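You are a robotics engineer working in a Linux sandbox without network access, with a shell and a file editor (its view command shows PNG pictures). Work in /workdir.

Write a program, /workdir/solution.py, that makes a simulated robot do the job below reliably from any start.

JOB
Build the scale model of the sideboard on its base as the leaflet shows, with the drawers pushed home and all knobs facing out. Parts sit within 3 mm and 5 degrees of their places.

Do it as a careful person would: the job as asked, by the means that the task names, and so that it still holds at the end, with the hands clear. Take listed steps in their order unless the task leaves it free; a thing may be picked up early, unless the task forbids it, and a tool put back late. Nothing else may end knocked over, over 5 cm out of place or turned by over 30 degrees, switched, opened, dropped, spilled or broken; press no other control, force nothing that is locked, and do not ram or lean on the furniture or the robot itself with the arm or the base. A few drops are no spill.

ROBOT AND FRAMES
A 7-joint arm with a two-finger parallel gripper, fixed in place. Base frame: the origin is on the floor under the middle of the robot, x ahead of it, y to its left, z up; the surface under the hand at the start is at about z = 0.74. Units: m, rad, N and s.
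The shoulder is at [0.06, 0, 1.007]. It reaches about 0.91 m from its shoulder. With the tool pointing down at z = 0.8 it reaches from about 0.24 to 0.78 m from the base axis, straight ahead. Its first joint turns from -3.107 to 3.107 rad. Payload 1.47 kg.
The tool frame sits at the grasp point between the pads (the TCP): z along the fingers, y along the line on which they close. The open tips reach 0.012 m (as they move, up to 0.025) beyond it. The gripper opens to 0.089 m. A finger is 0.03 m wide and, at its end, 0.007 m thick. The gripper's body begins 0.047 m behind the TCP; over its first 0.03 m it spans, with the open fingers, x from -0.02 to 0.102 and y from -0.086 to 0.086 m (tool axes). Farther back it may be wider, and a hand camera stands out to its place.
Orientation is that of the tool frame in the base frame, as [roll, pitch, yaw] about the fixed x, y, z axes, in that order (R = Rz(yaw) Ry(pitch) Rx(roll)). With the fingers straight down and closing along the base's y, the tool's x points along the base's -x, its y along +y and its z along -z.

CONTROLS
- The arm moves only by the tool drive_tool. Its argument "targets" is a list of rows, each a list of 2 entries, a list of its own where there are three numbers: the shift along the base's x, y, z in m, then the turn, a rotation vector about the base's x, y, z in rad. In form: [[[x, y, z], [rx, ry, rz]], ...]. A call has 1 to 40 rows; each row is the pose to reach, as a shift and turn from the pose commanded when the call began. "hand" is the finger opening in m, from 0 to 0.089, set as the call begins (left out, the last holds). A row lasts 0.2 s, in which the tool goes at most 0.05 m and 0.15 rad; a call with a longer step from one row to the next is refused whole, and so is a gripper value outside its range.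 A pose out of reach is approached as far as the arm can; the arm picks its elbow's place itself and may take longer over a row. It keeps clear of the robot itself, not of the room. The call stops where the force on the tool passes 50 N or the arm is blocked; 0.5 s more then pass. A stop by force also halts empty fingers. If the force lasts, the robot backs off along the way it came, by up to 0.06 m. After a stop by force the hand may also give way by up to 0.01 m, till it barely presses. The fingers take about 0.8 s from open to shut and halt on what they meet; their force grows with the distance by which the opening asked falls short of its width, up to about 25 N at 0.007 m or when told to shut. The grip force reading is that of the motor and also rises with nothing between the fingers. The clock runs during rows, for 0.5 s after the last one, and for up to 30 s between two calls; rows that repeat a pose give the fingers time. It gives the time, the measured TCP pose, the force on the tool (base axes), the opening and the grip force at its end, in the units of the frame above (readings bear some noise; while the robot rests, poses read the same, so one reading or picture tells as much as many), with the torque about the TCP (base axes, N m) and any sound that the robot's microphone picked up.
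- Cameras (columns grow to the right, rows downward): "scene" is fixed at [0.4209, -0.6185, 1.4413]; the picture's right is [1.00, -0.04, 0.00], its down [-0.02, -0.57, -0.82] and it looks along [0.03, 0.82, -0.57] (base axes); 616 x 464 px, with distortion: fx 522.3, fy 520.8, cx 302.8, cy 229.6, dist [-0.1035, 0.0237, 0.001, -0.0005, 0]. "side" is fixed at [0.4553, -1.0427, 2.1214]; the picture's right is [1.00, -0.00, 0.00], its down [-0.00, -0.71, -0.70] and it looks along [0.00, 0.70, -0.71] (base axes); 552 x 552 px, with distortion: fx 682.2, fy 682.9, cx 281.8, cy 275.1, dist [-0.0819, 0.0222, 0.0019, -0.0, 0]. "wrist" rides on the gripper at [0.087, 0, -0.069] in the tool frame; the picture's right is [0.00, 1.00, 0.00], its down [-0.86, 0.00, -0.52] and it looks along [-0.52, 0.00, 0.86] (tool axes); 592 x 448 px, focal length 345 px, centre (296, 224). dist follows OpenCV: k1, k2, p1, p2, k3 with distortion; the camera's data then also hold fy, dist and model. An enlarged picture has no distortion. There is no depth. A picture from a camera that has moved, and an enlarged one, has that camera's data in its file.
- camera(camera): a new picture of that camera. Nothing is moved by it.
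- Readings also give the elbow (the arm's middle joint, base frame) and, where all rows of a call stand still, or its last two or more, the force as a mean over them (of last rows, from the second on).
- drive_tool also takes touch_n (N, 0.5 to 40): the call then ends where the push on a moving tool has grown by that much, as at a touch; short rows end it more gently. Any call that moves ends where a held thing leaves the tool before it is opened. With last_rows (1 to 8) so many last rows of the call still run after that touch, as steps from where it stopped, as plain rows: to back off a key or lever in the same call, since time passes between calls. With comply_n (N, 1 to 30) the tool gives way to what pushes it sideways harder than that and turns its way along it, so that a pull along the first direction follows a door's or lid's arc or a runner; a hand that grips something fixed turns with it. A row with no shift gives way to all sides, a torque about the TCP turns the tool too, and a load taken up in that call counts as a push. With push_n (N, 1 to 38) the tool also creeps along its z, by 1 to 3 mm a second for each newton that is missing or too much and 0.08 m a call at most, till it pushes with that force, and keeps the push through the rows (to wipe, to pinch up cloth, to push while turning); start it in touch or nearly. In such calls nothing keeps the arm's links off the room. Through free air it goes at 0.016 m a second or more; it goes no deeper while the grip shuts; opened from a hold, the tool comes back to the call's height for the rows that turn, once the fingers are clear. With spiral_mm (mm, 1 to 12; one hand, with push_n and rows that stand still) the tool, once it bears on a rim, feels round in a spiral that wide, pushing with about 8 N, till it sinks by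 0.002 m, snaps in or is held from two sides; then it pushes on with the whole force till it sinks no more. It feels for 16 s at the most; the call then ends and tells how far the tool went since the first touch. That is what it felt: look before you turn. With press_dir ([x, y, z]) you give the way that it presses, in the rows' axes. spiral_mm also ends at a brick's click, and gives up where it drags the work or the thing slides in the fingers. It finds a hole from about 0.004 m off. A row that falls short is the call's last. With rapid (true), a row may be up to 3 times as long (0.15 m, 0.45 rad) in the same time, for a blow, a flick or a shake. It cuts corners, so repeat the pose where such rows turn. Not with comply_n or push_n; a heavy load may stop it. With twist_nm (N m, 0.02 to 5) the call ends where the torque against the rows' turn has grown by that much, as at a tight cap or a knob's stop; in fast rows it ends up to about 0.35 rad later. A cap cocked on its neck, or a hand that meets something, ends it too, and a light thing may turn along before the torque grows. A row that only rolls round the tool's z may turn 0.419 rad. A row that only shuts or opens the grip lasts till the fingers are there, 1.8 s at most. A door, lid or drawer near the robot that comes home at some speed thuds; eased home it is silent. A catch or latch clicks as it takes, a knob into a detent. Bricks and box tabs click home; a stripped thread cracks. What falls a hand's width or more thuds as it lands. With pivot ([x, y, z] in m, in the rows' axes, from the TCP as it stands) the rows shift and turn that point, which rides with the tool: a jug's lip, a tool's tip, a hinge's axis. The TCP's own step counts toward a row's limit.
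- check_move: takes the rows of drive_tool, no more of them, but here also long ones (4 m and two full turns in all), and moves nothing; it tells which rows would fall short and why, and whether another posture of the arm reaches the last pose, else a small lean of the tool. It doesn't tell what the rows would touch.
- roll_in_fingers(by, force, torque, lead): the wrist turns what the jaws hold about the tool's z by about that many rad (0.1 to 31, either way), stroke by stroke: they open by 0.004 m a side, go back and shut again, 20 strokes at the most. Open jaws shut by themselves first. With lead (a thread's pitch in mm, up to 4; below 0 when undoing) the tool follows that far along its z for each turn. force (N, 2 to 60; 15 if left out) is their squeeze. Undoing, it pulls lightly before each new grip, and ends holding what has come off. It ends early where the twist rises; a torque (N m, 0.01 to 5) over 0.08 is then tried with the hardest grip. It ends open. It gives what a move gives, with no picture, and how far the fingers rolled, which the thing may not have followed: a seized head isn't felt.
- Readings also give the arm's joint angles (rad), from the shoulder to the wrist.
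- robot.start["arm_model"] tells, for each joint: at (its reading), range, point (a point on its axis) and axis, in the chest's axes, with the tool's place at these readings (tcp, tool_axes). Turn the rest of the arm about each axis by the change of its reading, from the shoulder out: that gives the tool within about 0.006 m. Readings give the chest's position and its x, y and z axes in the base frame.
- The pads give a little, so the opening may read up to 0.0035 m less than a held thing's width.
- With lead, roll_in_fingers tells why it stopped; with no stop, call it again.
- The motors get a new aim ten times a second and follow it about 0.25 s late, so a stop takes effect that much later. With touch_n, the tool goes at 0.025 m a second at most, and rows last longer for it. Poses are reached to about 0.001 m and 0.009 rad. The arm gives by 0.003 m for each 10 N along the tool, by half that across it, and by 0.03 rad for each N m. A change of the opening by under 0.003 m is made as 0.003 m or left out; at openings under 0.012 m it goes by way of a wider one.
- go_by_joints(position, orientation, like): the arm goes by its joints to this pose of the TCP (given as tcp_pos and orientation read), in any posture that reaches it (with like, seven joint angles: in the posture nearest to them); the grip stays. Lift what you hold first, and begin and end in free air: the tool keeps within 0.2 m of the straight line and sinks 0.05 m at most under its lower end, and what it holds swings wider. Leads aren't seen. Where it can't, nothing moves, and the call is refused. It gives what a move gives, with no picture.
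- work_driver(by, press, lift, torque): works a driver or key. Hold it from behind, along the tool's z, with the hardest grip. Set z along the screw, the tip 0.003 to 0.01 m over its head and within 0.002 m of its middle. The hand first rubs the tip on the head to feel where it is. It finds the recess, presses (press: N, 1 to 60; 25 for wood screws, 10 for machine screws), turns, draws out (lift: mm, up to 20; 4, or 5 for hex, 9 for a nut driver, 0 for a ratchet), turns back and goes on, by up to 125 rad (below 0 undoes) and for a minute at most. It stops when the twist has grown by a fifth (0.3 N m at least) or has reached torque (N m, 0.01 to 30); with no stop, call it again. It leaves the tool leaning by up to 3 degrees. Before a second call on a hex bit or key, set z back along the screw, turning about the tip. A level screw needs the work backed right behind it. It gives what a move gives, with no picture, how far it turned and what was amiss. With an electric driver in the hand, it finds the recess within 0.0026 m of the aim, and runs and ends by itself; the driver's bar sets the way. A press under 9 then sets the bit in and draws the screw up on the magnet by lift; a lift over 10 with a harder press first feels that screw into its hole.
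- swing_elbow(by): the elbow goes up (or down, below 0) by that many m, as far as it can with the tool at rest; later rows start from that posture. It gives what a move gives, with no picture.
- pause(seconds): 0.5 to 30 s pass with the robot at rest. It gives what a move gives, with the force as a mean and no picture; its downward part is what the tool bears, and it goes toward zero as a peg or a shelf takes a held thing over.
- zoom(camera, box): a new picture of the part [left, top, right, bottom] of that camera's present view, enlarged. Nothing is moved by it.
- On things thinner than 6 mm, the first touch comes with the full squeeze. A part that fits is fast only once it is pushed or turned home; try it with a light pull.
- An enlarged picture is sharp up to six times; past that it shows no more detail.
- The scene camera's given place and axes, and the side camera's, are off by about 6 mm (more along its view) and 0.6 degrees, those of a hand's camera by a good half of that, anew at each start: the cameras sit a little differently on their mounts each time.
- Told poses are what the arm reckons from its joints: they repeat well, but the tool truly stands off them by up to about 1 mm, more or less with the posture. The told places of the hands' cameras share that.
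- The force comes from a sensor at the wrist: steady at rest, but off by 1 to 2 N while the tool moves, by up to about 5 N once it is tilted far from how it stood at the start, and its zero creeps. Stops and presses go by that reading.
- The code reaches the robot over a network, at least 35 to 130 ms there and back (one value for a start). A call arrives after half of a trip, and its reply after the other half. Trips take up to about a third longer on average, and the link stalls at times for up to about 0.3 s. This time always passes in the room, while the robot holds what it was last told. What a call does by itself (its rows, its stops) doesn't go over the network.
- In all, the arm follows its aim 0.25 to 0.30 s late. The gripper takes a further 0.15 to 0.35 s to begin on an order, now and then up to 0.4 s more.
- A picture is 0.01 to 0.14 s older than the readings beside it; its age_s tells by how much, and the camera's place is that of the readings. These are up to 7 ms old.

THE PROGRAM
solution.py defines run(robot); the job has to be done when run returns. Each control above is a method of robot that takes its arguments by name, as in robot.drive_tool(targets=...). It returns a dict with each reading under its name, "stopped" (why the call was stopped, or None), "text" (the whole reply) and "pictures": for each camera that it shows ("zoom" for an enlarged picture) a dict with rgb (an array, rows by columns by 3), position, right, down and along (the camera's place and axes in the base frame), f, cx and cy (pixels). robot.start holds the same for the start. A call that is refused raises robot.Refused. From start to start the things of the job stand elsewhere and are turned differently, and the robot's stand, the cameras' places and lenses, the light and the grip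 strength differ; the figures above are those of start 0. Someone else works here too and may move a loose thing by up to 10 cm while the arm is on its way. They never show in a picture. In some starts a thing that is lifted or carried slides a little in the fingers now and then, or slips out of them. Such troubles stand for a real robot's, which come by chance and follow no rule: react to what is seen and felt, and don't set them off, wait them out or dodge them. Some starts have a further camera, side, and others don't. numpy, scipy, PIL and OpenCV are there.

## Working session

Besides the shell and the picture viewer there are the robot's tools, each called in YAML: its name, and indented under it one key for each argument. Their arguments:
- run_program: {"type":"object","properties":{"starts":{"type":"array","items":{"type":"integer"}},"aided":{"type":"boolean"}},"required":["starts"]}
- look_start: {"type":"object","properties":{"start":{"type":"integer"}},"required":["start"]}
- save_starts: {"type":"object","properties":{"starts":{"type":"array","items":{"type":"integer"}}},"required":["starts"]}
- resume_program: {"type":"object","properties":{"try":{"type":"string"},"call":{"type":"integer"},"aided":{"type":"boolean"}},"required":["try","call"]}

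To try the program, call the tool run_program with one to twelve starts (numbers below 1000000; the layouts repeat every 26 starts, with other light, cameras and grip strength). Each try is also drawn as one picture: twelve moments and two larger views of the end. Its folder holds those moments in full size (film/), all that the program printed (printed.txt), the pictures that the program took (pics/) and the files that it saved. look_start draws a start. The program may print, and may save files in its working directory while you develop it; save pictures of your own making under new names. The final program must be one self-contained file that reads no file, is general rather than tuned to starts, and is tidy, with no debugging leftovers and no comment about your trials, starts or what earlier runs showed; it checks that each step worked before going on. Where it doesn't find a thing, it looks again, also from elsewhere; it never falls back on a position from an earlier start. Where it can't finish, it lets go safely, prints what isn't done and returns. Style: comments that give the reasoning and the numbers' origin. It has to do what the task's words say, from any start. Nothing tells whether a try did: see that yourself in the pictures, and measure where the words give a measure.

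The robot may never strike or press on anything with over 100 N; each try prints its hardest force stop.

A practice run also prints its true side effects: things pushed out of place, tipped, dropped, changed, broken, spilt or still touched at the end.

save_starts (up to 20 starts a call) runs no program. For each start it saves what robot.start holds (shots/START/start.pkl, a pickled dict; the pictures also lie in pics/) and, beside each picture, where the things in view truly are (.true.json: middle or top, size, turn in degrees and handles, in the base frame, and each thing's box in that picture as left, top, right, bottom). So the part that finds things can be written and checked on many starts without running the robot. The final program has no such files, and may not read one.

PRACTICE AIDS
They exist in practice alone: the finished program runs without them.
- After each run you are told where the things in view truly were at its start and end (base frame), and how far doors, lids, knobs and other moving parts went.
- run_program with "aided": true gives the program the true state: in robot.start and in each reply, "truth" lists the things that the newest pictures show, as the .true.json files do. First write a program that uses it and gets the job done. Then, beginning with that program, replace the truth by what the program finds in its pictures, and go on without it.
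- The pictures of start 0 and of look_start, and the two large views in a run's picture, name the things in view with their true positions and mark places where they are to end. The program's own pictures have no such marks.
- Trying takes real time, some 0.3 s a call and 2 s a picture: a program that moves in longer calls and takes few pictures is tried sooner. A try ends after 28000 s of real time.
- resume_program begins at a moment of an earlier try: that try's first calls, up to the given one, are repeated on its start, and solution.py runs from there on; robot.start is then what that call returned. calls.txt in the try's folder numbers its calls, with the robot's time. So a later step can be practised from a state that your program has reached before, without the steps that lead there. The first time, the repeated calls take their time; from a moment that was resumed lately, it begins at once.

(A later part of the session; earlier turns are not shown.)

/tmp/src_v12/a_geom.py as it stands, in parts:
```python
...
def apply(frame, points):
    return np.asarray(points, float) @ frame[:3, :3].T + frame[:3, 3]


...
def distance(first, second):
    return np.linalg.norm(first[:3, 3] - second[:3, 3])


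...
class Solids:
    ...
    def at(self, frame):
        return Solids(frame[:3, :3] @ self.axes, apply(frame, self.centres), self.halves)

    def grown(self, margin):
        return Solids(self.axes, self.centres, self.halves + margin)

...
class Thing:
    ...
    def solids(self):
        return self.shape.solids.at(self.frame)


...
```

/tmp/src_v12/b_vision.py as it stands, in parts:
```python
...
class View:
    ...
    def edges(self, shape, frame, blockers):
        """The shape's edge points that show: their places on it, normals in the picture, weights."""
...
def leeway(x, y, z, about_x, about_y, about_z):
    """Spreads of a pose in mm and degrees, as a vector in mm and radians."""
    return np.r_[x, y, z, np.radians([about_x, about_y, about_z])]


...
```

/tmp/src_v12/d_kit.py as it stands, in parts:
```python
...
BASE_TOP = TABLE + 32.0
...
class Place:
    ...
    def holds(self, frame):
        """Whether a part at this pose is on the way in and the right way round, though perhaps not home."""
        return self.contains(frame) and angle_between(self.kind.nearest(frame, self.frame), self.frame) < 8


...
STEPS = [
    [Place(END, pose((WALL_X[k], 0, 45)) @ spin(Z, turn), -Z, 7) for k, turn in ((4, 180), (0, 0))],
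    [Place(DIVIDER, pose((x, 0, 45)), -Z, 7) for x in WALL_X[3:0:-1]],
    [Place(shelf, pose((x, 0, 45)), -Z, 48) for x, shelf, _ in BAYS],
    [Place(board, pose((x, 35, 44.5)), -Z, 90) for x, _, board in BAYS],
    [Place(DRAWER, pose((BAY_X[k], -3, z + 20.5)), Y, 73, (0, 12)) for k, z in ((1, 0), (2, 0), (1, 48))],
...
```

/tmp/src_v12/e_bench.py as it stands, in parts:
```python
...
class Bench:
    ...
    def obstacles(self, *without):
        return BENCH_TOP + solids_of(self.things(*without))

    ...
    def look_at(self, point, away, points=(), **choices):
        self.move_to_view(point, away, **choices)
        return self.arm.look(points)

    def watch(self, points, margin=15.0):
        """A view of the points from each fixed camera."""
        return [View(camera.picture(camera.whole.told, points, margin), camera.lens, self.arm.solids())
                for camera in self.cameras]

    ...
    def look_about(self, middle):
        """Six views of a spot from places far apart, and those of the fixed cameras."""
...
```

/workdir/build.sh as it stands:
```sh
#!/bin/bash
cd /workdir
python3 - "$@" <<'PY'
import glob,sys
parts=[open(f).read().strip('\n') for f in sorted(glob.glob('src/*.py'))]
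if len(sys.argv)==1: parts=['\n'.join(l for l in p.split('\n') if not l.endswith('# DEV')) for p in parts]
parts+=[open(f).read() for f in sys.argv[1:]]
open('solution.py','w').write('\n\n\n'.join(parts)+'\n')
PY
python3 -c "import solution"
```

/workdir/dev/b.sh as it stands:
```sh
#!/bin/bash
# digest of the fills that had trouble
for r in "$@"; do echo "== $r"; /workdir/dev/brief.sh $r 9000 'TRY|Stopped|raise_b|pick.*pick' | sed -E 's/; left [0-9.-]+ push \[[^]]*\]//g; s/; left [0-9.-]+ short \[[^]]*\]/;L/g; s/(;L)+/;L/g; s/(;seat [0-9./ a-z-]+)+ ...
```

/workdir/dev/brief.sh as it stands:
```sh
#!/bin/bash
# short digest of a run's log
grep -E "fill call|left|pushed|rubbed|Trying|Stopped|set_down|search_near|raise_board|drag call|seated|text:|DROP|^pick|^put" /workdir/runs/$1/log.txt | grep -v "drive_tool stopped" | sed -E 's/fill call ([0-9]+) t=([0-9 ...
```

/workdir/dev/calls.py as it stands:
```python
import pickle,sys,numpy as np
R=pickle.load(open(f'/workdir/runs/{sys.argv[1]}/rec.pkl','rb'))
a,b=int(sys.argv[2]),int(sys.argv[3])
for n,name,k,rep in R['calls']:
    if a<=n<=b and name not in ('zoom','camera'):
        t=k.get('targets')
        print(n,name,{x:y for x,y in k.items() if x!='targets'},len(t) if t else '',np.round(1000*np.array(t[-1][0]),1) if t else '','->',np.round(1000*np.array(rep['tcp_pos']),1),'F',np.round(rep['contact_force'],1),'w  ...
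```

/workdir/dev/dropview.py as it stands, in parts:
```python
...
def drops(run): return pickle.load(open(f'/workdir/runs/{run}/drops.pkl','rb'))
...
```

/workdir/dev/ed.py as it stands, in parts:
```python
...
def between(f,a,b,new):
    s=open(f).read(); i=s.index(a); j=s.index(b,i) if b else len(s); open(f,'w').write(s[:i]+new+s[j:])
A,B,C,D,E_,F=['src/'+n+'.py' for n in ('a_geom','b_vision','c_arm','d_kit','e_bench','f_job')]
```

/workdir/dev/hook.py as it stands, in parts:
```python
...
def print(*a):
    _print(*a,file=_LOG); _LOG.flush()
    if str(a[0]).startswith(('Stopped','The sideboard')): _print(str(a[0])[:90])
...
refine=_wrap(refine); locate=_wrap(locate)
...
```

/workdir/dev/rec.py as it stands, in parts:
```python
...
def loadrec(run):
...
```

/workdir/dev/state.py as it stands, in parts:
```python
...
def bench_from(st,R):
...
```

```bash
cd /workdir; W=500 dev/b.sh 057_start14 057_start251 057_start257 057_start258 057_start236 057_start244 057_start256; grep -n "review\|Trying\|Leaving\|recognised" runs/057_start258/log.txt | tail -150 | cut -c1-170 | awk '/review/{printf "%s | ", $0; next}{print ""; print}' | sed 's/[0-9]*: *review //g' | cut -c1-900 | head -60
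```

```text
== 057_start14
== 057_start251
== 057_start257
[144] divider:;pick@146 tilt 0 c0.00 w 10 d 22;put;TRY: the divider has slipped in the fingers.;set_down@152 ; found@73 179 520 800;pick@179 tilt 8 c0.00 w 10 d 22;put;L;seat
[236] wide shelf:;pick@238 tilt 1 c2.25 w 56 d 10;put;L;pick@261 tilt 0 c0.40 w 56 d 10;put;L;seat
[435] drawer:;pick@437 tilt 0 c0.00 w 5 d 12;put;TRY: the part slipped out of the fingers.; found@205 693 89 760;TRY: the drawer is not where it was.; found@219 619 69 760;pick@496 tilt 0 c0.00 w 5 d 12;put;L; pushed -0.2 True;seat
== 057_start258
[152] divider:;pick@154 tilt 0 c0.00 w 10 d 22;put;TRY: the divider has slipped in the fingers.;set_down@160 ; found@76 409 587 800;pick@187 tilt 1 c0.00 w 10 d 22;put;L;seat
[251] wide shelf:;pick@253 tilt 1 c3.25 w 56 d 12;put;L;pick@276 tilt 0 c0.90 w 56 d 10;put;L;seat
[534] drawer:;pick@537 tilt 0 c0.00 w 5 d 12;put;TRY: the part slipped out of the fingers.; found@246 438 187 771;Leaving this place for now: a part that was seated has gone.
[659] top plank:;pick@663 tilt 0 c0.00 w 42 d 9;TRY: the part slipped out of the fingers.; found@309 332 0 746;Leaving this place for now: a part that was seated has gone.
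[731] wide shelf:;seat;TRY: the wide shelf is not in its place.; found@351 535 27 817;TRY: no wide shelf ...; found@364 535 27 818;TRY: the fingers cannot get at the wide shelf.; found@377 535 27 817;TRY: no wide shelf ...; found@390 535 27 818
[835] top plank:;drag@840 top plank by [-45. -0. -1.] turn 0;pick@855 tilt 0 c1.00 w 42 d 6;put;TRY: the top plank has slid too far in the fingers.;set_down@868  left -inf short [-0.2 -0.3 0.2];pick@884 tilt 0 c1.00 w 42 d 6;put;L; pushed 0.9 True;seat
[913] wide shelf:;TRY: the fingers cannot get at the wide shelf.; found@435 False; found@458 False; found@481 False; found@504 False;Stopped: step 8 of the leaflet cannot be finished.
== 057_start236
== 057_start244
[447] drawer:;pick@449 tilt 0 c0.90 w 58 d 25;put;TRY: the drawer has slid too far in the fingers.;set_down@458  left -inf short [ 0.1 -0.1 0.8];pick@475 tilt 0 c0.00 w 5 d 12;put;L; pushed 0.6 True;seat
[514] drawer:;pick@516 tilt 0 c3.00 w 5 d 12 left -inf short [0.1 0.1 1.2];pick@537 tilt 0 c0.00 w 5 d 12;put;L;seat
== 057_start256
door 0.95 394 | 1046:    #674 review refine NARROW_BOARD pics [387, 388, 389] score 0.84 shown 62 d=(0.1 0.4 0.7 | -0.4 0.2 0.1) | narrow backboard 0.84 63 | 1048:    #675 review refine NARROW_BOARD pics [387, 388, 389] score 0.70 shown 61 d=(-0.2 0.6 0.2 | -0.4 0.1 -0.2) | narrow backboard 0.70 61 | 1050:    #676 review refine WIDE_BOARD pics [387, 388, 389] score 0.98 shown 68 d=(0.1 0.5 0.5 | -0.3 -0.1 0.2) | wide backboard 0.98 68 | 1052:    #677 review refine WIDE_BOARD pics [387, 388, 389] score 0.70 shown 72 d=(0.1 0.4 0.4 | -0.3 -0.0 0.0) | wide backboard 0.70 72 | 1054:    #678 review refine WIDE_SHELF pics [387, 388, 389] score 0.00 shown 0 d=(0.0 -0.0 -0.0 | -0.0 -0.0 0.0) | wide shelf 0.00 0 | 1056:    #679 review refine NARROW_SHELF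 pics [387, 388, 389] score 0.00 shown 0 d=(0.0 0.0 -0.0 | -0.0 -0.0 0.0) | narrow shelf 0.00 0 | 1058:    #680 review refine NARROW_SHELF pics [
1070:Trying again: no wide shelf can be taken so that it goes in its place.

1074:  recognised [(0.92, 55, [535.0, 27.0, 818.0]), (1.0, 54, [535.0, 27.0, 819.0]), (0.0, 0, [698.0, 283.0, 742.0]), (0.24, 179, [695.0, 29.0, 791.0])]
1076:    #688 review refine PLANK pics [400, 401, 402] score 0.95 shown 282 d=(-0.3 0.7 -0.2 | -0.1 -0.3 -0.2) | top plank 0.95 282 | 1078:    #689 review refine DRAWER pics [400, 401, 402] score 0.86 shown 73 d=(1.2 0.3 -0.1 | -1.0 -0.1 0.3) | drawer 0.86 73 | 1080:    #690 review refine DRAWER pics [400, 401, 402] score 0.68 shown 77 d=(0.9 -0.2 0.3 | -0.2 0.1 0.5) | drawer 0.68 78 | 1082:    #691 review refine DRAWER pics [400, 401, 402] score 0.96 shown 81 d=(0.9 0.1 0.8 | 0.5 -0.4 0.0) | drawer 0.96 81 | 1084:    #692 review refine DOOR pics [400, 401, 402] score 0.96 shown 399 d=(1.2 1.5 -1.0 | 0.3 -0.5 -0.2) | door 0.96 399 | 1086:    #693 review refine DOOR pics [400, 401, 402] score 0.94 shown 395 d=(0.6 1.3 -0.6 | 0.2 -0.1 -0.1) | door 0.94 396 | 1088:    #694 review refine NARROW_BOARD pics [400, 401, 402] score 0.98 shown 62 d=(0.2 0.5 0.7 | -0.4 0.2 0.1) | narrow backboard 0
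1112:Leaving this place for now: no wide shelf can be taken so that it goes in its place.

1134:Trying again: the top plank has slid too far in the fingers.
1171:    #746 review refine PLANK pics [432, 433, 434] score 0.92 shown 249 d=(-0.3 0.6 -0.2 | -0.4 -0.3 -0.1) | top plank 0.92 250 | 1173:    #747 review refine PLANK pics [432, 433, 434] score 0.93 shown 180 d=(-0.4 0.2 0.1 | 1.5 -0.3 -0.2) | top plank 0.93 181 | 1175:    #748 review refine DRAWER pics [432, 433, 434] score 0.88 shown 65 d=(1.0 0.4 0.2 | -0.6 -0.2 0.4) | drawer 0.88 65 | 1177:    #749 review refine DRAWER pics [432, 433, 434] score 0.61 shown 77 d=(0.7 -0.2 0.2 | -0.1 0.0 0.3) | drawer 0.61 78 | 1179:    #750 review refine DRAWER pics [432, 433, 434] score 0.96 shown 34 d=(0.7 0.2 0.0 | 0.1 -0.2 0.2) | drawer 0.96 34 | 1181:    #751 review refine DOOR pics [432, 433, 434] score 0.96 shown 399 d=(1.2 1.5 -1.0 | 0.3 -0.5 -0.2) | door 0.96 399 | 1183:    #752 review refine DOOR pics [432, 433, 434] score 0.94 shown 395 d=(0.5 1.3 -0.5 | 0.2 -0.1 -0.1) | door 0.94 396 | 11
1211:Trying again: the fingers cannot get at the wide shelf.

1215:  recognised [(0.0, 0, [535.0, 27.0, 818.0]), (0.75, 118, [701.0, 21.0, 785.0]), (0.73, 43, [699.0, 280.0, 746.0]), (0.63, 59, [698.0, 272.0, 745.0])]

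1219:  recognised [(0.0, 0, [535.0, 27.0, 818.0]), (0.65, 176, [391.0, 820.0, 742.0])]

1223:  recognised [(0.0, 0, [535.0, 27.0, 818.0]), (0.71, 66, [698.0, 273.0, 746.0]), (0.0, 0, [535.0, 27.0, 818.0])]

1226:  recognised [(0.0, 0, [535.0, 27.0, 818.0]), (0.91, 47, [694.0, 11.0, 741.0]), (0.6, 96, [391.0, 815.0, 744.0]), (0.0, 0, [535.0, 27.0, 818.0])]

1229:  recognised [(0.0, 0, [535.0, 27.0, 818.0]), (0.72, 72, [698.0, 274.0, 746.0]), (0.0, 0, [700.0, 283.0, 743.0]), (0.0, 0, [535.0, 27.0, 818.0])]

1234:  recognised [(0.0, 0, [535.0, 27.0, 818.0]), (0.56, 191, [390.0, 821.0, 744.0]), (0.0, 0, [535.0, 27.0, 818.0])]

1237:  recognised [(0.0, 0, [535.0, 27.0, 818.0]), (0.0, 0, [535.0, 27.0, 818.0])]

1239:Leaving this place for now: the wide shelf is lost.
1240:    #776 review refine PLANK pics [514, 515, 516] score 0.91 shown 250 d=(-0.3 0.6 -0.1 | -0.3 -0.3 -0.1) | top plank 0.91 250 | 1242:    #777 review refine PLANK pics [514, 515, 516] score 0.94 shown 199 d=(-0.4 0.3 0.0 | 1.5 -0.2 -0.1) | top plank 0.94 199 | 1244:    #778 review refine DRAWER pics [514, 515, 516] score 0.85 shown 65 d=(1.1 0.5 0.2 | -0.6 -0.0 0.4) | drawer 0.85 65 | 1246:    #779 review refine DRAWER pics [514, 515, 516] score 0.60 shown 92 d=(0.6 -0.2 -0.1 | -0.2 0.1 0.3) | drawer 0.60 92 | 1248:    #780 review refine DRAWER pics [514, 515, 516] score 0.97 shown 34 d=(0.7 0.3 0.1 | 0.0 -0.3 0.3) | drawer 0.97 34 | 1250:    #781 review refine DOOR pics [514, 515, 516] score 0.95 shown 401 d=(1.3 1.6 -1.0 | 0.3 -0.5 -0.2) | door 0.95 401 | 1252:    #782 review refine DOOR pics [514, 515, 516] score 0.95 shown 394 d=(0.5 1.3 -0.5 | 0.1 0.0 -0.1) | door 0.95 395 | 12
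```

View /workdir/runs/057_start258/film.png

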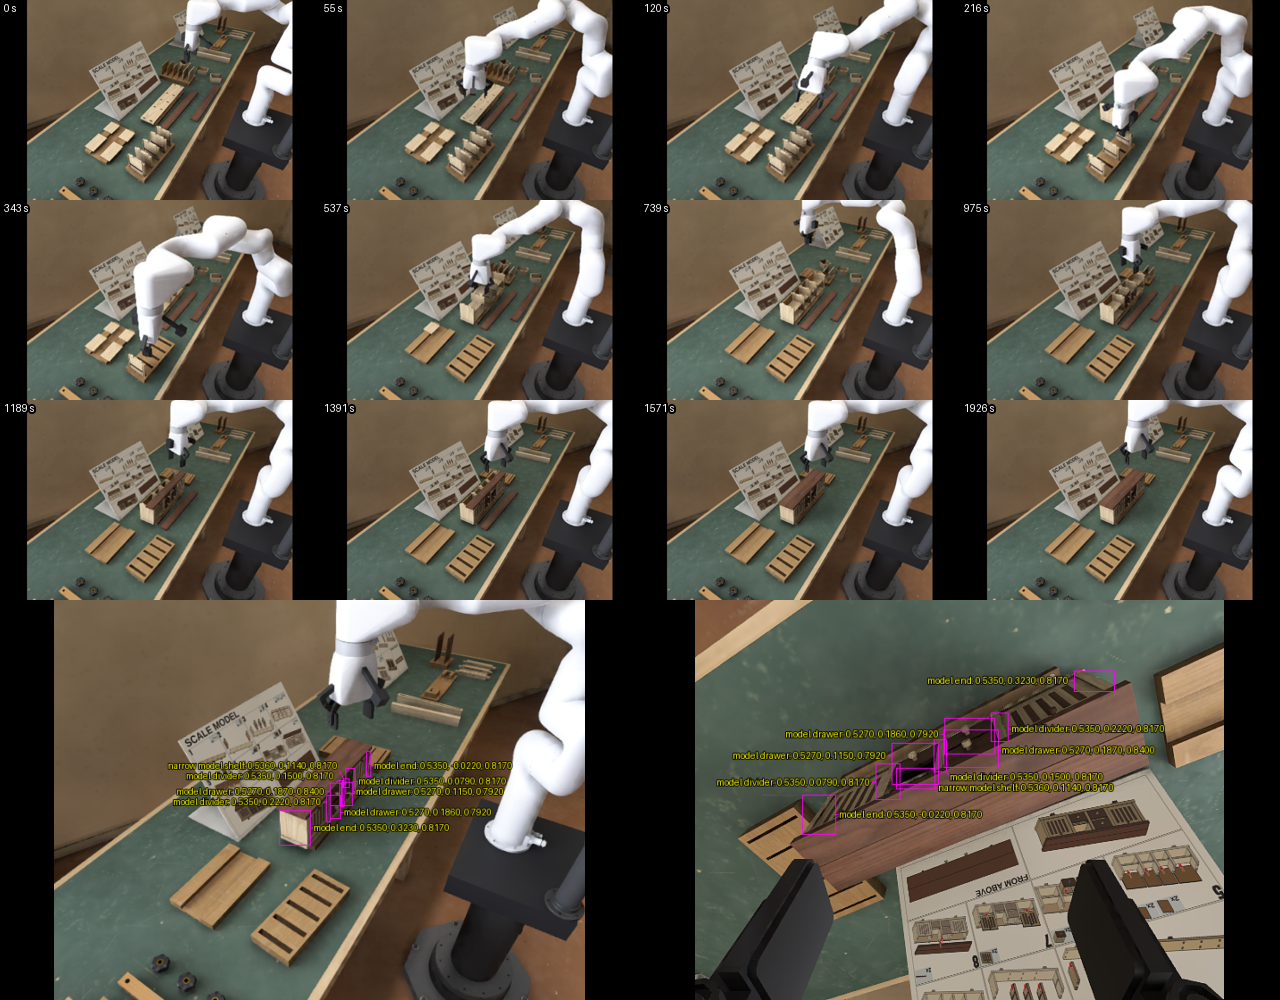

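```bash
cd /workdir; grep -n "review refine\|Trying\|Leaving" runs/057_start258/log.txt | awk '/review refine/{ if ($0 ~ /score 0\.[0-6]/ && $0 !~ /shown [0-9] / && $0 !~ /shown [12][0-9] /) print; next}{print}' | cut -c1-150 | head -50; echo; for r in runs/05[1-7]_start*/log.txt; do grep -h "  review [a-z]" $r | awk -v r=$r '{s=$(NF-1); n=$NF; if (s<0.7 && n>=30) print r, $0}'; done | awk '{print $1,$3,$4,$5,$6}' | grep -v 057_start258 | head -50
```

```text
148:Trying again: the divider has slipped in the fingers.
350:    #257 review refine WIDE_SHELF pics [167, 168, 169] score 0.69 shown 94 d=(-0.1 0.4 -0.1 | 0.1 0.2 -0.0)
463:    #328 review refine WIDE_BOARD pics [210, 211, 212] score 0.63 shown 38 d=(0.1 0.4 0.4 | -0.3 0.6 -0.6)
471:    #332 review refine NARROW_SHELF pics [210, 211, 212] score 0.65 shown 73 d=(0.1 0.2 -0.0 | 0.1 0.1 -0.0)
556:Trying again: the part slipped out of the fingers.
577:    #398 review refine WIDE_SHELF pics [256, 257, 258] score 0.55 shown 55 d=(-0.1 0.7 0.1 | -0.2 0.0 0.2)
581:    #400 review refine NARROW_SHELF pics [256, 257, 258] score 0.64 shown 73 d=(-0.1 0.7 0.1 | 0.0 0.1 0.1)
593:Leaving this place for now: a part that was seated has gone.
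610:    #414 review refine NARROW_SHELF pics [259, 260, 261] score 0.62 shown 73 d=(-0.1 0.7 0.1 | 0.1 0.0 0.1)
715:    #493 review refine NARROW_SHELF pics [281, 282, 283] score 0.63 shown 73 d=(-0.0 0.8 0.1 | 0.0 0.1 0.0)
771:    #529 review refine DRAWER pics [304, 305, 306] score 0.63 shown 56 d=(1.1 -0.3 -0.1 | 0.1 -0.0 0.4)
791:    #539 review refine WIDE_SHELF pics [304, 305, 306] score 0.62 shown 34 d=(-0.2 0.7 0.2 | 0.2 0.0 0.3)
795:    #541 review refine NARROW_SHELF pics [304, 305, 306] score 0.63 shown 73 d=(-0.1 0.9 -0.0 | 0.1 0.2 -0.0)
811:Trying again: the part slipped out of the fingers.
836:    #559 review refine WIDE_SHELF pics [319, 320, 321] score 0.59 shown 34 d=(-0.2 0.6 0.2 | 0.2 -0.0 0.3)
840:    #561 review refine NARROW_SHELF pics [319, 320, 321] score 0.63 shown 73 d=(-0.1 0.9 -0.0 | 0.1 0.1 0.1)
852:Leaving this place for now: a part that was seated has gone.
895:    #598 review refine DRAWER pics [339, 340, 341] score 0.66 shown 87 d=(0.8 -0.1 0.0 | -0.1 0.1 0.3)
943:Trying again: the wide shelf is not in its place.
985:Trying again: no wide shelf can be taken so that it goes in its place.
1009:    #657 review refine WIDE_BOARD pics [374, 375, 376] score 0.69 shown 71 d=(-0.0 0.4 0.2 | -0.4 0.1 0.0)
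1028:Trying again: the fingers cannot get at the wide shelf.
1038:    #670 review refine DRAWER pics [387, 388, 389] score 0.67 shown 97 d=(0.6 -0.0 -0.2 | -0.1 0.1 0.3)
1070:Trying again: no wide shelf can be taken so that it goes in its place.
1080:    #690 review refine DRAWER pics [400, 401, 402] score 0.68 shown 77 d=(0.9 -0.2 0.3 | -0.2 0.1 0.5)
1112:Leaving this place for now: no wide shelf can be taken so that it goes in its place.
1134:Trying again: the top plank has slid too far in the fingers.
1177:    #749 review refine DRAWER pics [432, 433, 434] score 0.61 shown 77 d=(0.7 -0.2 0.2 | -0.1 0.0 0.3)
1211:Trying again: the fingers cannot get at the wide shelf.
1239:Leaving this place for now: the wide shelf is lost.
1246:    #779 review refine DRAWER pics [514, 515, 516] score 0.60 shown 92 d=(0.6 -0.2 -0.1 | -0.2 0.1 0.3)

runs/051_start168/log.txt divider 0.69 134 
runs/051_start182/log.txt divider 0.68 122 
runs/051_start187/log.txt drawer 0.68 63 
runs/051_start191/log.txt divider 0.62 143 
runs/054_start16/log.txt drawer 0.59 48 
runs/054_start16/log.txt drawer 0.69 55 
runs/054_start22/log.txt divider 0.66 108 
runs/057_start236/log.txt divider 0.65 106 
runs/057_start257/log.txt divider 0.67 132 
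```

```bash
cd /workdir; cat dev/dropview.py | head -40; cat dev/t_review.py; sed -n 1,200p dev/hook.py | grep -n "drops" 
```

```text
from dev.rec import *
def drops(run): return pickle.load(open(f'/workdir/runs/{run}/drops.pkl','rb'))
if __name__=='__main__':
    ims=[]
    for run in sys.argv[2:]:
        V,rec,R=loadrec(run)
        for k,d in enumerate(drops(run)):
            name=d['state']['parts'][d['part']][0]
            if any(w in name for w in sys.argv[1].split(',')):
                im=V[d['views'][4]].image.astype(np.uint8)
                h,w=im.shape[:2]; im=cv2.resize(im[h//8:h*7//8,w//8:w*7//8],(320,240),interpolation=cv2.INTER_AREA)
                cv2.putText(im,f"{run[-2:]}.{k} {name} h{d['h']:.0f} k{d['k']:.1f}",(3,14),0,0.45,(255,255,0),1,cv2.LINE_AA)
                ims.append(im)
    mont(ims,'v/a.png',4,1.0)
import sys,re,collections,glob
import numpy as np
D=collections.defaultdict(list)
for run in sys.argv[1:]:
    for l in open(run+'/log.txt'):
        m=re.match(r'\s+(review|empty) ([a-z ]+) ([\d.]+) (\d+)',l)
        if m: D[m[2],m[1]].append((float(m[3]),int(m[4])))
for k in sorted(D):
    a=np.array(D[k]); b=a[a[:,1]>=20]
    print('%-28s'%' '.join(k),len(a),'n>=20:',len(b),'score pct0,5,50,95,100',np.percentile(b[:,0],[0,5,50,95,100]).round(2) if len(b) else '', 'shown',np.percentile(a[:,1],[0,25,50,100]).round())
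78:    _pickle.dump(_DROPS,open('drops.pkl','wb'))
80:    _DROPS[-1]['found']=part.frame if ok else None; _pickle.dump(_DROPS,open('drops.pkl','wb'))
```

```bash
cd /workdir; cat > dev/t_review2.py <<'E'
# scores of seated parts and of empty places in the look_about views that were taken over the model
from dev.t_plan2 import *
import glob,os
def one(run):
    try: D=drops(run); V,rec,R=loadrec(run)
    except Exception as e: return []
    out=[]
    for k,d in enumerate(D):
        try: b=bench_from(d['state'],R)
        except Exception: continue
        mid=d.get('middle')
        if mid is None or mid[2]<BASE_TOP+40: continue
        views=[V[i] for i in d['views']]; lost=b.parts[d['part']]
        if d.get('found') is not None: lost.frame=d['found']
        else: b.parts.remove(lost)
        for p in b.parts:
            if p.seated and np.linalg.norm(p.frame[:2,3]-mid[:2])<110:
                f=refine(views,p.shape,p.frame,leeway(1,1,1,1,1,1),b.obstacles(p)); out.append((run,k,'in',p.kind.name,f.score,f.shown))
                # the part taken away would show the same; empty places:
        n=max([i for i,st in enumerate(STEPS) for pl in st if any(p.seated and pl.at(b.base.frame).holds(p.frame) for p in b.parts)],default=0)
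        for st in STEPS[:n+2]:
            for pl in st:
                pl=pl.at(b.base.frame)
                if np.linalg.norm(pl.frame[:2,3]-mid[:2])<110 and not any(p.kind is pl.kind and distance(p.frame,pl.frame)<25 for p in b.parts):
                    f=refine(views,pl.kind.shape,pl.frame,leeway(1,1,1,1,1,1),b.obstacles()); out.append((run,k,'empty',pl.kind.name,f.score,f.shown))
    return out
if __name__=='__main__':
    runs=[r.split('/')[1] for r in sorted(glob.glob('runs/0[45]*/drops.pkl'))]
    with mp.Pool(2) as p: A=[o for os_ in p.imap(one,runs,1) for o in os_]
    import collections; G=collections.defaultdict(list)
    for a in A:
        if a[5]>=30: G[a[3],a[2]].append(a)
    for k in sorted(G): s=np.array([a[4] for a in G[k]]); print(k,len(s),np.percentile(s,[0,5,50,95,100]).round(2))
    for a in A:
        if a[5]>=30 and (a[2]=='in' and a[4]<0.68 or a[2]=='empty' and a[4]>0.55): print(a[:4],round(a[4],2),round(a[5]))
E
sed -n 70,82p dev/hook.py; timeout 560 dev/py -m dev.t_review2
```

```text
_fill=Builder.fill
def _fill2(self,place):
    _STATES.append(_state(self.bench))
    _fill(self,place)
Builder.fill=_fill2
_DROPS=[]; _search_near=Bench.search_near
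def _search_near2(self,views,part,middle,*a):
    _DROPS.append(dict(part=self.parts.index(part),last=pose(middle),h=0,k=0,views=[v.number for v in views],state=_state(self),truth=None))
    _pickle.dump(_DROPS,open('drops.pkl','wb'))
    ok=_search_near(self,views,part,middle,*a)
    _DROPS[-1]['found']=part.frame if ok else None; _pickle.dump(_DROPS,open('drops.pkl','wb'))
    print('  search_near pics',[v.number for v in views],ok,_ps(part.frame),'cpu=%.0f'%_time.process_time())
    return ok
```

```bash
cd /workdir; sed -i "s/mid=d.get('middle')/mid=d['last'][:3,3]/" dev/t_review2.py; timeout 570 dev/py -m dev.t_review2
```

```text
('divider', 'empty') 2 [0.12 0.13 0.23 0.33 0.34]
('divider', 'in') 81 [0.44 0.48 0.88 0.91 0.92]
('door', 'empty') 12 [0.31 0.31 0.33 0.38 0.38]
('door', 'in') 8 [0.9  0.92 0.95 0.96 0.96]
('drawer', 'empty') 25 [0.32 0.33 0.39 0.59 0.59]
('drawer', 'in') 59 [0.78 0.8  0.92 0.96 0.96]
('end', 'empty') 1 [0.13 0.13 0.13 0.13 0.13]
('end', 'in') 19 [0.49 0.75 0.91 0.93 0.93]
('narrow backboard', 'empty') 12 [0.34 0.35 0.37 0.41 0.42]
('narrow backboard', 'in') 41 [0.51 0.53 0.92 0.97 0.99]
('narrow shelf', 'empty') 11 [0.35 0.36 0.42 0.48 0.49]
('narrow shelf', 'in') 40 [0.37 0.39 0.84 0.97 0.98]
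('top plank', 'empty') 11 [0.25 0.27 0.31 0.33 0.34]
('wide backboard', 'empty') 13 [0.3  0.3  0.33 0.38 0.39]
('wide backboard', 'in') 10 [0.44 0.44 0.91 0.97 0.99]
('wide shelf', 'empty') 15 [0.26 0.26 0.31 0.38 0.4 ]
('wide shelf', 'in') 6 [0.42 0.42 0.45 0.94 0.94]
('048_start167', 0, 'in', 'wide backboard') 0.45 241
('048_start167', 0, 'in', 'narrow backboard') 0.52 210
('048_start167', 0, 'in', 'wide shelf') 0.43 291
('048_start167', 0, 'in', 'narrow shelf') 0.39 185
('048_start167', 0, 'in', 'divider') 0.58 1295
('048_start167', 0, 'in', 'divider') 0.54 1207
('048_start167', 0, 'in', 'divider') 0.48 1372
('048_start167', 0, 'empty', 'drawer') 0.58 269
('048_start167', 1, 'in', 'wide backboard') 0.44 237
('048_start167', 1, 'in', 'narrow backboard') 0.56 209
('048_start167', 1, 'in', 'wide shelf') 0.47 233
('048_start167', 1, 'in', 'narrow shelf') 0.37 184
('048_start167', 1, 'in', 'divider') 0.58 1292
('048_start167', 1, 'in', 'divider') 0.53 1208
('048_start167', 1, 'in', 'divider') 0.48 1390
('048_start167', 1, 'empty', 'drawer') 0.59 270
('048_start167', 2, 'in', 'wide backboard') 0.46 236
('048_start167', 2, 'in', 'narrow backboard') 0.51 216
('048_start167', 2, 'in', 'wide shelf') 0.44 279
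('048_start167', 2, 'in', 'narrow shelf') 0.4 184
('048_start167', 2, 'in', 'divider') 0.54 1254
('048_start167', 2, 'in', 'divider') 0.55 1256
('048_start167', 2, 'in', 'divider') 0.44 1410
('048_start167', 2, 'empty', 'drawer') 0.59 250
('048_start167', 3, 'in', 'wide backboard') 0.45 249
('048_start167', 3, 'in', 'narrow backboard') 0.56 205
('048_start167', 3, 'in', 'wide shelf') 0.42 279
('048_start167', 3, 'in', 'narrow shelf') 0.41 166
('048_start167', 3, 'in', 'divider') 0.57 1254
('048_start167', 3, 'in', 'divider') 0.55 1254
('048_start167', 3, 'in', 'divider') 0.45 1409
('048_start167', 3, 'empty', 'drawer') 0.57 249
('048_start167', 4, 'in', 'narrow backboard') 0.53 193
('048_start167', 4, 'in', 'narrow shelf') 0.37 220
('048_start167', 4, 'in', 'divider') 0.58 1237
('048_start167', 4, 'in', 'divider') 0.54 1169
('048_start167', 4, 'in', 'divider') 0.45 1264
('048_start167', 24, 'in', 'divider') 0.65 1309
('048_start167', 25, 'in', 'divider') 0.54 1437
('048_start167', 32, 'in', 'end') 0.49 1599
```

```bash
cd /workdir; cat > /tmp/e.py <<'E'
from dev.ed import *
between(E_,'''        middle, corners = apply(self.base.frame, 50 * Z)''','''        return all(part.seated for part in seated)''','''        def shown_in(views, part):
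            fit = refine(views, part.shape, part.frame, leeway(1, 1, 1, 1, 1, 1), self.obstacles(part))
            print(f"  review {part.kind.name} {fit.score:.2f} {fit.shown:.0f}")  # DEV
            # An empty place scores up to 0.6, from its neighbours' edges.
            return fit.score > 0.62 or fit.shown < 30

        middle, corners = apply(self.base.frame, 50 * Z), self.base.solids().grown(50.0).corners()
        overview = self.watch(corners) + [self.look_at(middle, 330, rolls=(135, -135, 90, -90, 0), slants=(31, 15))]
        seated = [part for part in self.parts if part.seated]
        for part in seated:
            # Shade can hide the few edges that one side shows, so a part in doubt is looked at from all round.
            part.seated = shown_in(overview, part) or shown_in(self.look_about(part.frame[:3, 3]), part)
''')
E
cat dev/ed.py; PYTHONPATH=. python3 /tmp/e.py; grep -n "def review" -A22 src/e_bench.py
```

```text
def sub(f,a,b,n=1):
    s=open(f).read(); assert s.count(a)>=1,(f,a); open(f,'w').write(s.replace(a,b,n))
def between(f,a,b,new):
    s=open(f).read(); i=s.index(a); j=s.index(b,i) if b else len(s); open(f,'w').write(s[:i]+new+s[j:])
A,B,C,D,E_,F=['src/'+n+'.py' for n in ('a_geom','b_vision','c_arm','d_kit','e_bench','f_job')]
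267:    def review(self):
268-        """Looks at the whole model; gives whether all that was seated is still there. What has gone counts as loose."""
269-        def shown_in(views, part):
270-            fit = refine(views, part.shape, part.frame, leeway(1, 1, 1, 1, 1, 1), self.obstacles(part))
271-            print(f"  review {part.kind.name} {fit.score:.2f} {fit.shown:.0f}")  # DEV
272-            # An empty place scores up to 0.6, from its neighbours' edges.
273-            return fit.score > 0.62 or fit.shown < 30
274-
275-        middle, corners = apply(self.base.frame, 50 * Z), self.base.solids().grown(50.0).corners()
276-        overview = self.watch(corners) + [self.look_at(middle, 330, rolls=(135, -135, 90, -90, 0), slants=(31, 15))]
277-        seated = [part for part in self.parts if part.seated]
278-        for part in seated:
279-            # Shade can hide the few edges that one side shows, so a part in doubt is looked at from all round.
280-            part.seated = shown_in(overview, part) or shown_in(self.look_about(part.frame[:3, 3]), part)
281-        return all(part.seated for part in seated)
282-
283-    def follow_holder(self, views, holder, missing):
284-        """Finds a holder anew, since it is loose, and moves its parts with it."""
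285-        moving = [holder] + [part for part in self.parts if self.holder_of(part) is holder]
286-        whole = Shape.joined([(thing.shape, inverse(holder.frame) @ thing.frame)
287-                              for thing in moving if thing is not missing])
288-        known = self.things(missing, *moving)
289-        fit = refine(views, whole, holder.frame, leeway(3, 3, 0.3, 0.1, 0.1, 2), solids_of(known), reaches=(4, 2, 1))
```

```bash
cd /workdir; sed -n 138,156p runs/057_start258/log.txt | cut -c1-200; dev/py dev/calls.py 057_start258 152 166 | cut -c1-220; dev/py dev/calls.py 057_start257 144 156 | cut -c1-220
```

```text
  left -0.9 short [-0.1  0.3  1.3]
    #108 look_round refine guide pics [72] score 0.83 shown 198 d=(-0.1 -0.3 -0.1 | -0.0 -0.0 -0.0)
    #109 look_round refine guide pics [73] score 0.88 shown 341 d=(-0.4 -0.0 -0.1 | 0.0 0.0 0.0)
    #110 look_round refine guide pics [74] score 0.92 shown 423 d=(-0.0 0.2 -0.0 | 0.0 0.0 -0.0)
    #111 look_at_seat locate DIVIDER pics [72, 73, 74] score 0.89 shown 539 d=(0.1 -0.0 -0.0 | 0.0 0.2 0.2)
  seated: [ 0.1 -0.  -0. ] 0.3 0.89/539 proud 0.0
fill call 152 t=260 cpu=59: ===== divider lens (4.4 -0.6 3.2 | -0.1 -0.1 -0.2)
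    #112 come_over locate DIVIDER pics [75] score 0.92 shown 147 d=(-0.8 -0.6 -0.1 | -0.0 -0.4 -0.3)
pick call 154 t=265 cpu=60: divider at (410.8 587.5 800.6 | 0.3 -0.2 84.6) tilt 0 cost 0.00 w 10 d 22 tool [ 59. 684. 848. -65.   0.  -0.]
put call 158 t=272 cpu=60: (-72.0 -0.0 45.0 | -0.0 0.0 180.0) w=9.9 q=[ 1.1  0.9 -0.2  1.   0.1  1.2  1.1]
Trying again: the divider has slipped in the fingers.
set_down call 160 t=277 cpu=60: 
      call 162 t=285 drive_tool stopped: stopped in row 13: the force on the tool changed by as much as was asked; the commanded pose now lies on the row's line, as far along as the tool got F=[0.1, -
find_again call 165 t=289 cpu=60: divider at (411.2 587.9 823.4 | 0.6 -0.0 84.6) spot [411. 588. 823.]
    #113 follow_holder refine guide pics [83, 84, 85] score 0.79 shown 1577 d=(-0.2 -0.1 0.8 | -0.0 0.1 -0.1)
    #114 recognise refine DIVIDER pics [83, 84, 85] score 0.35 shown 1960 d=(-0.0 -0.4 -1.1 | -0.4 0.2 0.4)
  recognised [(0.35, 1961, [412.0, 588.0, 822.0]), (0.79, 1683, [410.0, 588.0, 801.0]), (0.79, 1683, [410.0, 588.0, 801.0]), (0.79, 1683, [410.0, 588.0, 801.0])]
  search_near pics [76, 77, 78, 79, 80, 81, 82, 83, 84, 85] True (409.6 587.6 800.6 | 0.0 -0.6 -95.1) cpu=96
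    #115 review refine DIVIDER pics [86, 87, 88] score 0.81 shown 207 d=(1.0 0.2 0.9 | 0.0 -0.2 0.0)
153 drive_tool {'hand': 0.022} 17 [-123.3  436.5  -17.8] -> [412.  589.2 905.1] F [0.3 0.  0. ] w 21.9 g 0.1 
155 drive_tool {} 2 [  0.3  -1.6 -30. ] -> [412.1 587.  874.9] F [ 0.6  0.2 -0.1] w 21.9 g 0.1 
156 drive_tool {'touch_n': 5.0} 15 [  0.    0.1 -27. ] -> [412.2 587.5 848.3] F [ 0.  -0.1 -0.1] w 21.9 g 0.0 
157 drive_tool {'hand': 0.0} 1 [0. 0. 0.] -> [412.3 587.5 848.4] F [-0.1 -0.1  0.3] w 9.9 g 27.8 
158 drive_tool {} 3 [ 0.  0. 20.] -> [412.1 587.5 868.5] F [0.1 0.  0.6] w 9.9 g 27.6 
159 drive_tool {} 22 [ 122.7 -364.4   28.4] -> [534.7 222.5 896.7] F [ 0.3  0.  -0.5] w 6.0 g 27.5 
161 drive_tool {} 21 [-123.   364.2    1.1] -> [412.1 586.6 897.4] F [ 0.5  0.  -0.7] w 6.0 g 27.1 
162 drive_tool {'touch_n': 5.0} 23 [  0.    0.  -61.5] -> [412.6 587.6 870.9] F [ 0.1 -0.1  0.2] w 6.0 g 27.0 stopped in row 13: the force on the tool changed b
163 drive_tool {'hand': np.float64(0.017)} 1 [0. 0. 0.] -> [411.9 586.9 870.8] F [ 0.5 -0.1 -0.1] w 16.8 g 0.0 
164 drive_tool {} 3 [-0.  -0.2 28. ] -> [412.  586.5 898.4] F [0.3 0.1 0. ] w 16.8 g 0.1 
165 drive_tool {} 4 [-0.  -0.2 40. ] -> [412.  586.5 938.6] F [0.6 0.1 0.1] w 16.8 g 0.3 
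166 drive_tool {'hand': 0.089} 14 [ 17.1 -64.9  33.5] -> [429.  521.4 972.4] F [ 0.1  0.1 -0.1] w 88.8 g 0.0 
145 drive_tool {'hand': 0.022} 12 [-274.8   73.7  -18.1] -> [172.9 523.6 905.1] F [ 0.4 -0.1 -0.2] w 22.0 g 0.2 
147 drive_tool {} 2 [  0.2  -0.3 -30.2] -> [173.5 522.9 874.1] F [0.4 0.3 0.1] w 22.0 g 0.0 
148 drive_tool {'touch_n': 5.0} 15 [ -0.   0. -27.] -> [173.6 523.2 847.9] F [0.3 0.2 0.1] w 22.0 g 0.2 
149 drive_tool {'hand': 0.0} 1 [0. 0. 0.] -> [173.6 523.2 848. ] F [ 0.2 -0.1 -0.1] w 10.0 g 26.1 
150 drive_tool {} 3 [ 0.  0. 20.] -> [173.8 523.3 868.1] F [ 0.   0.1 -0.6] w 10.0 g 25.5 
151 drive_tool {} 14 [223.3 -22.6  28.9] -> [396.7 500.6 896.5] F [ 0.2  0.2 -0.4] w 6.0 g 25.4 
153 drive_tool {} 16 [-224.    22.6    0.7] -> [172.6 523.3 897.2] F [ 0.2  0.2 -0.4] w 6.0 g 25.4 
154 drive_tool {'touch_n': 5.0} 22 [  0.   0. -61.] -> [172.6 523.6 880.8] F [ 0.1 -0.2  0.6] w 6.0 g 25.6 stopped in row 10: the force on the tool changed b
155 drive_tool {'hand': np.float64(0.017)} 1 [0. 0. 0.] -> [172.6 523.5 880.7] F [0.4 0.  0. ] w 16.8 g 0.0 
156 drive_tool {} 3 [ 0. -0. 28.] -> [172.5 522.9 908.7] F [ 0.1 -0.1 -0.1] w 16.8 g 0.2 
```

```bash
cd /workdir; ./build.sh dev/hook.py; rm -rf /tmp/src_v12; cp -r src /tmp/src_v12; df -h /workdir | tail -1
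```

```text
/dev/vda        252G   24G   58G  30% /
```

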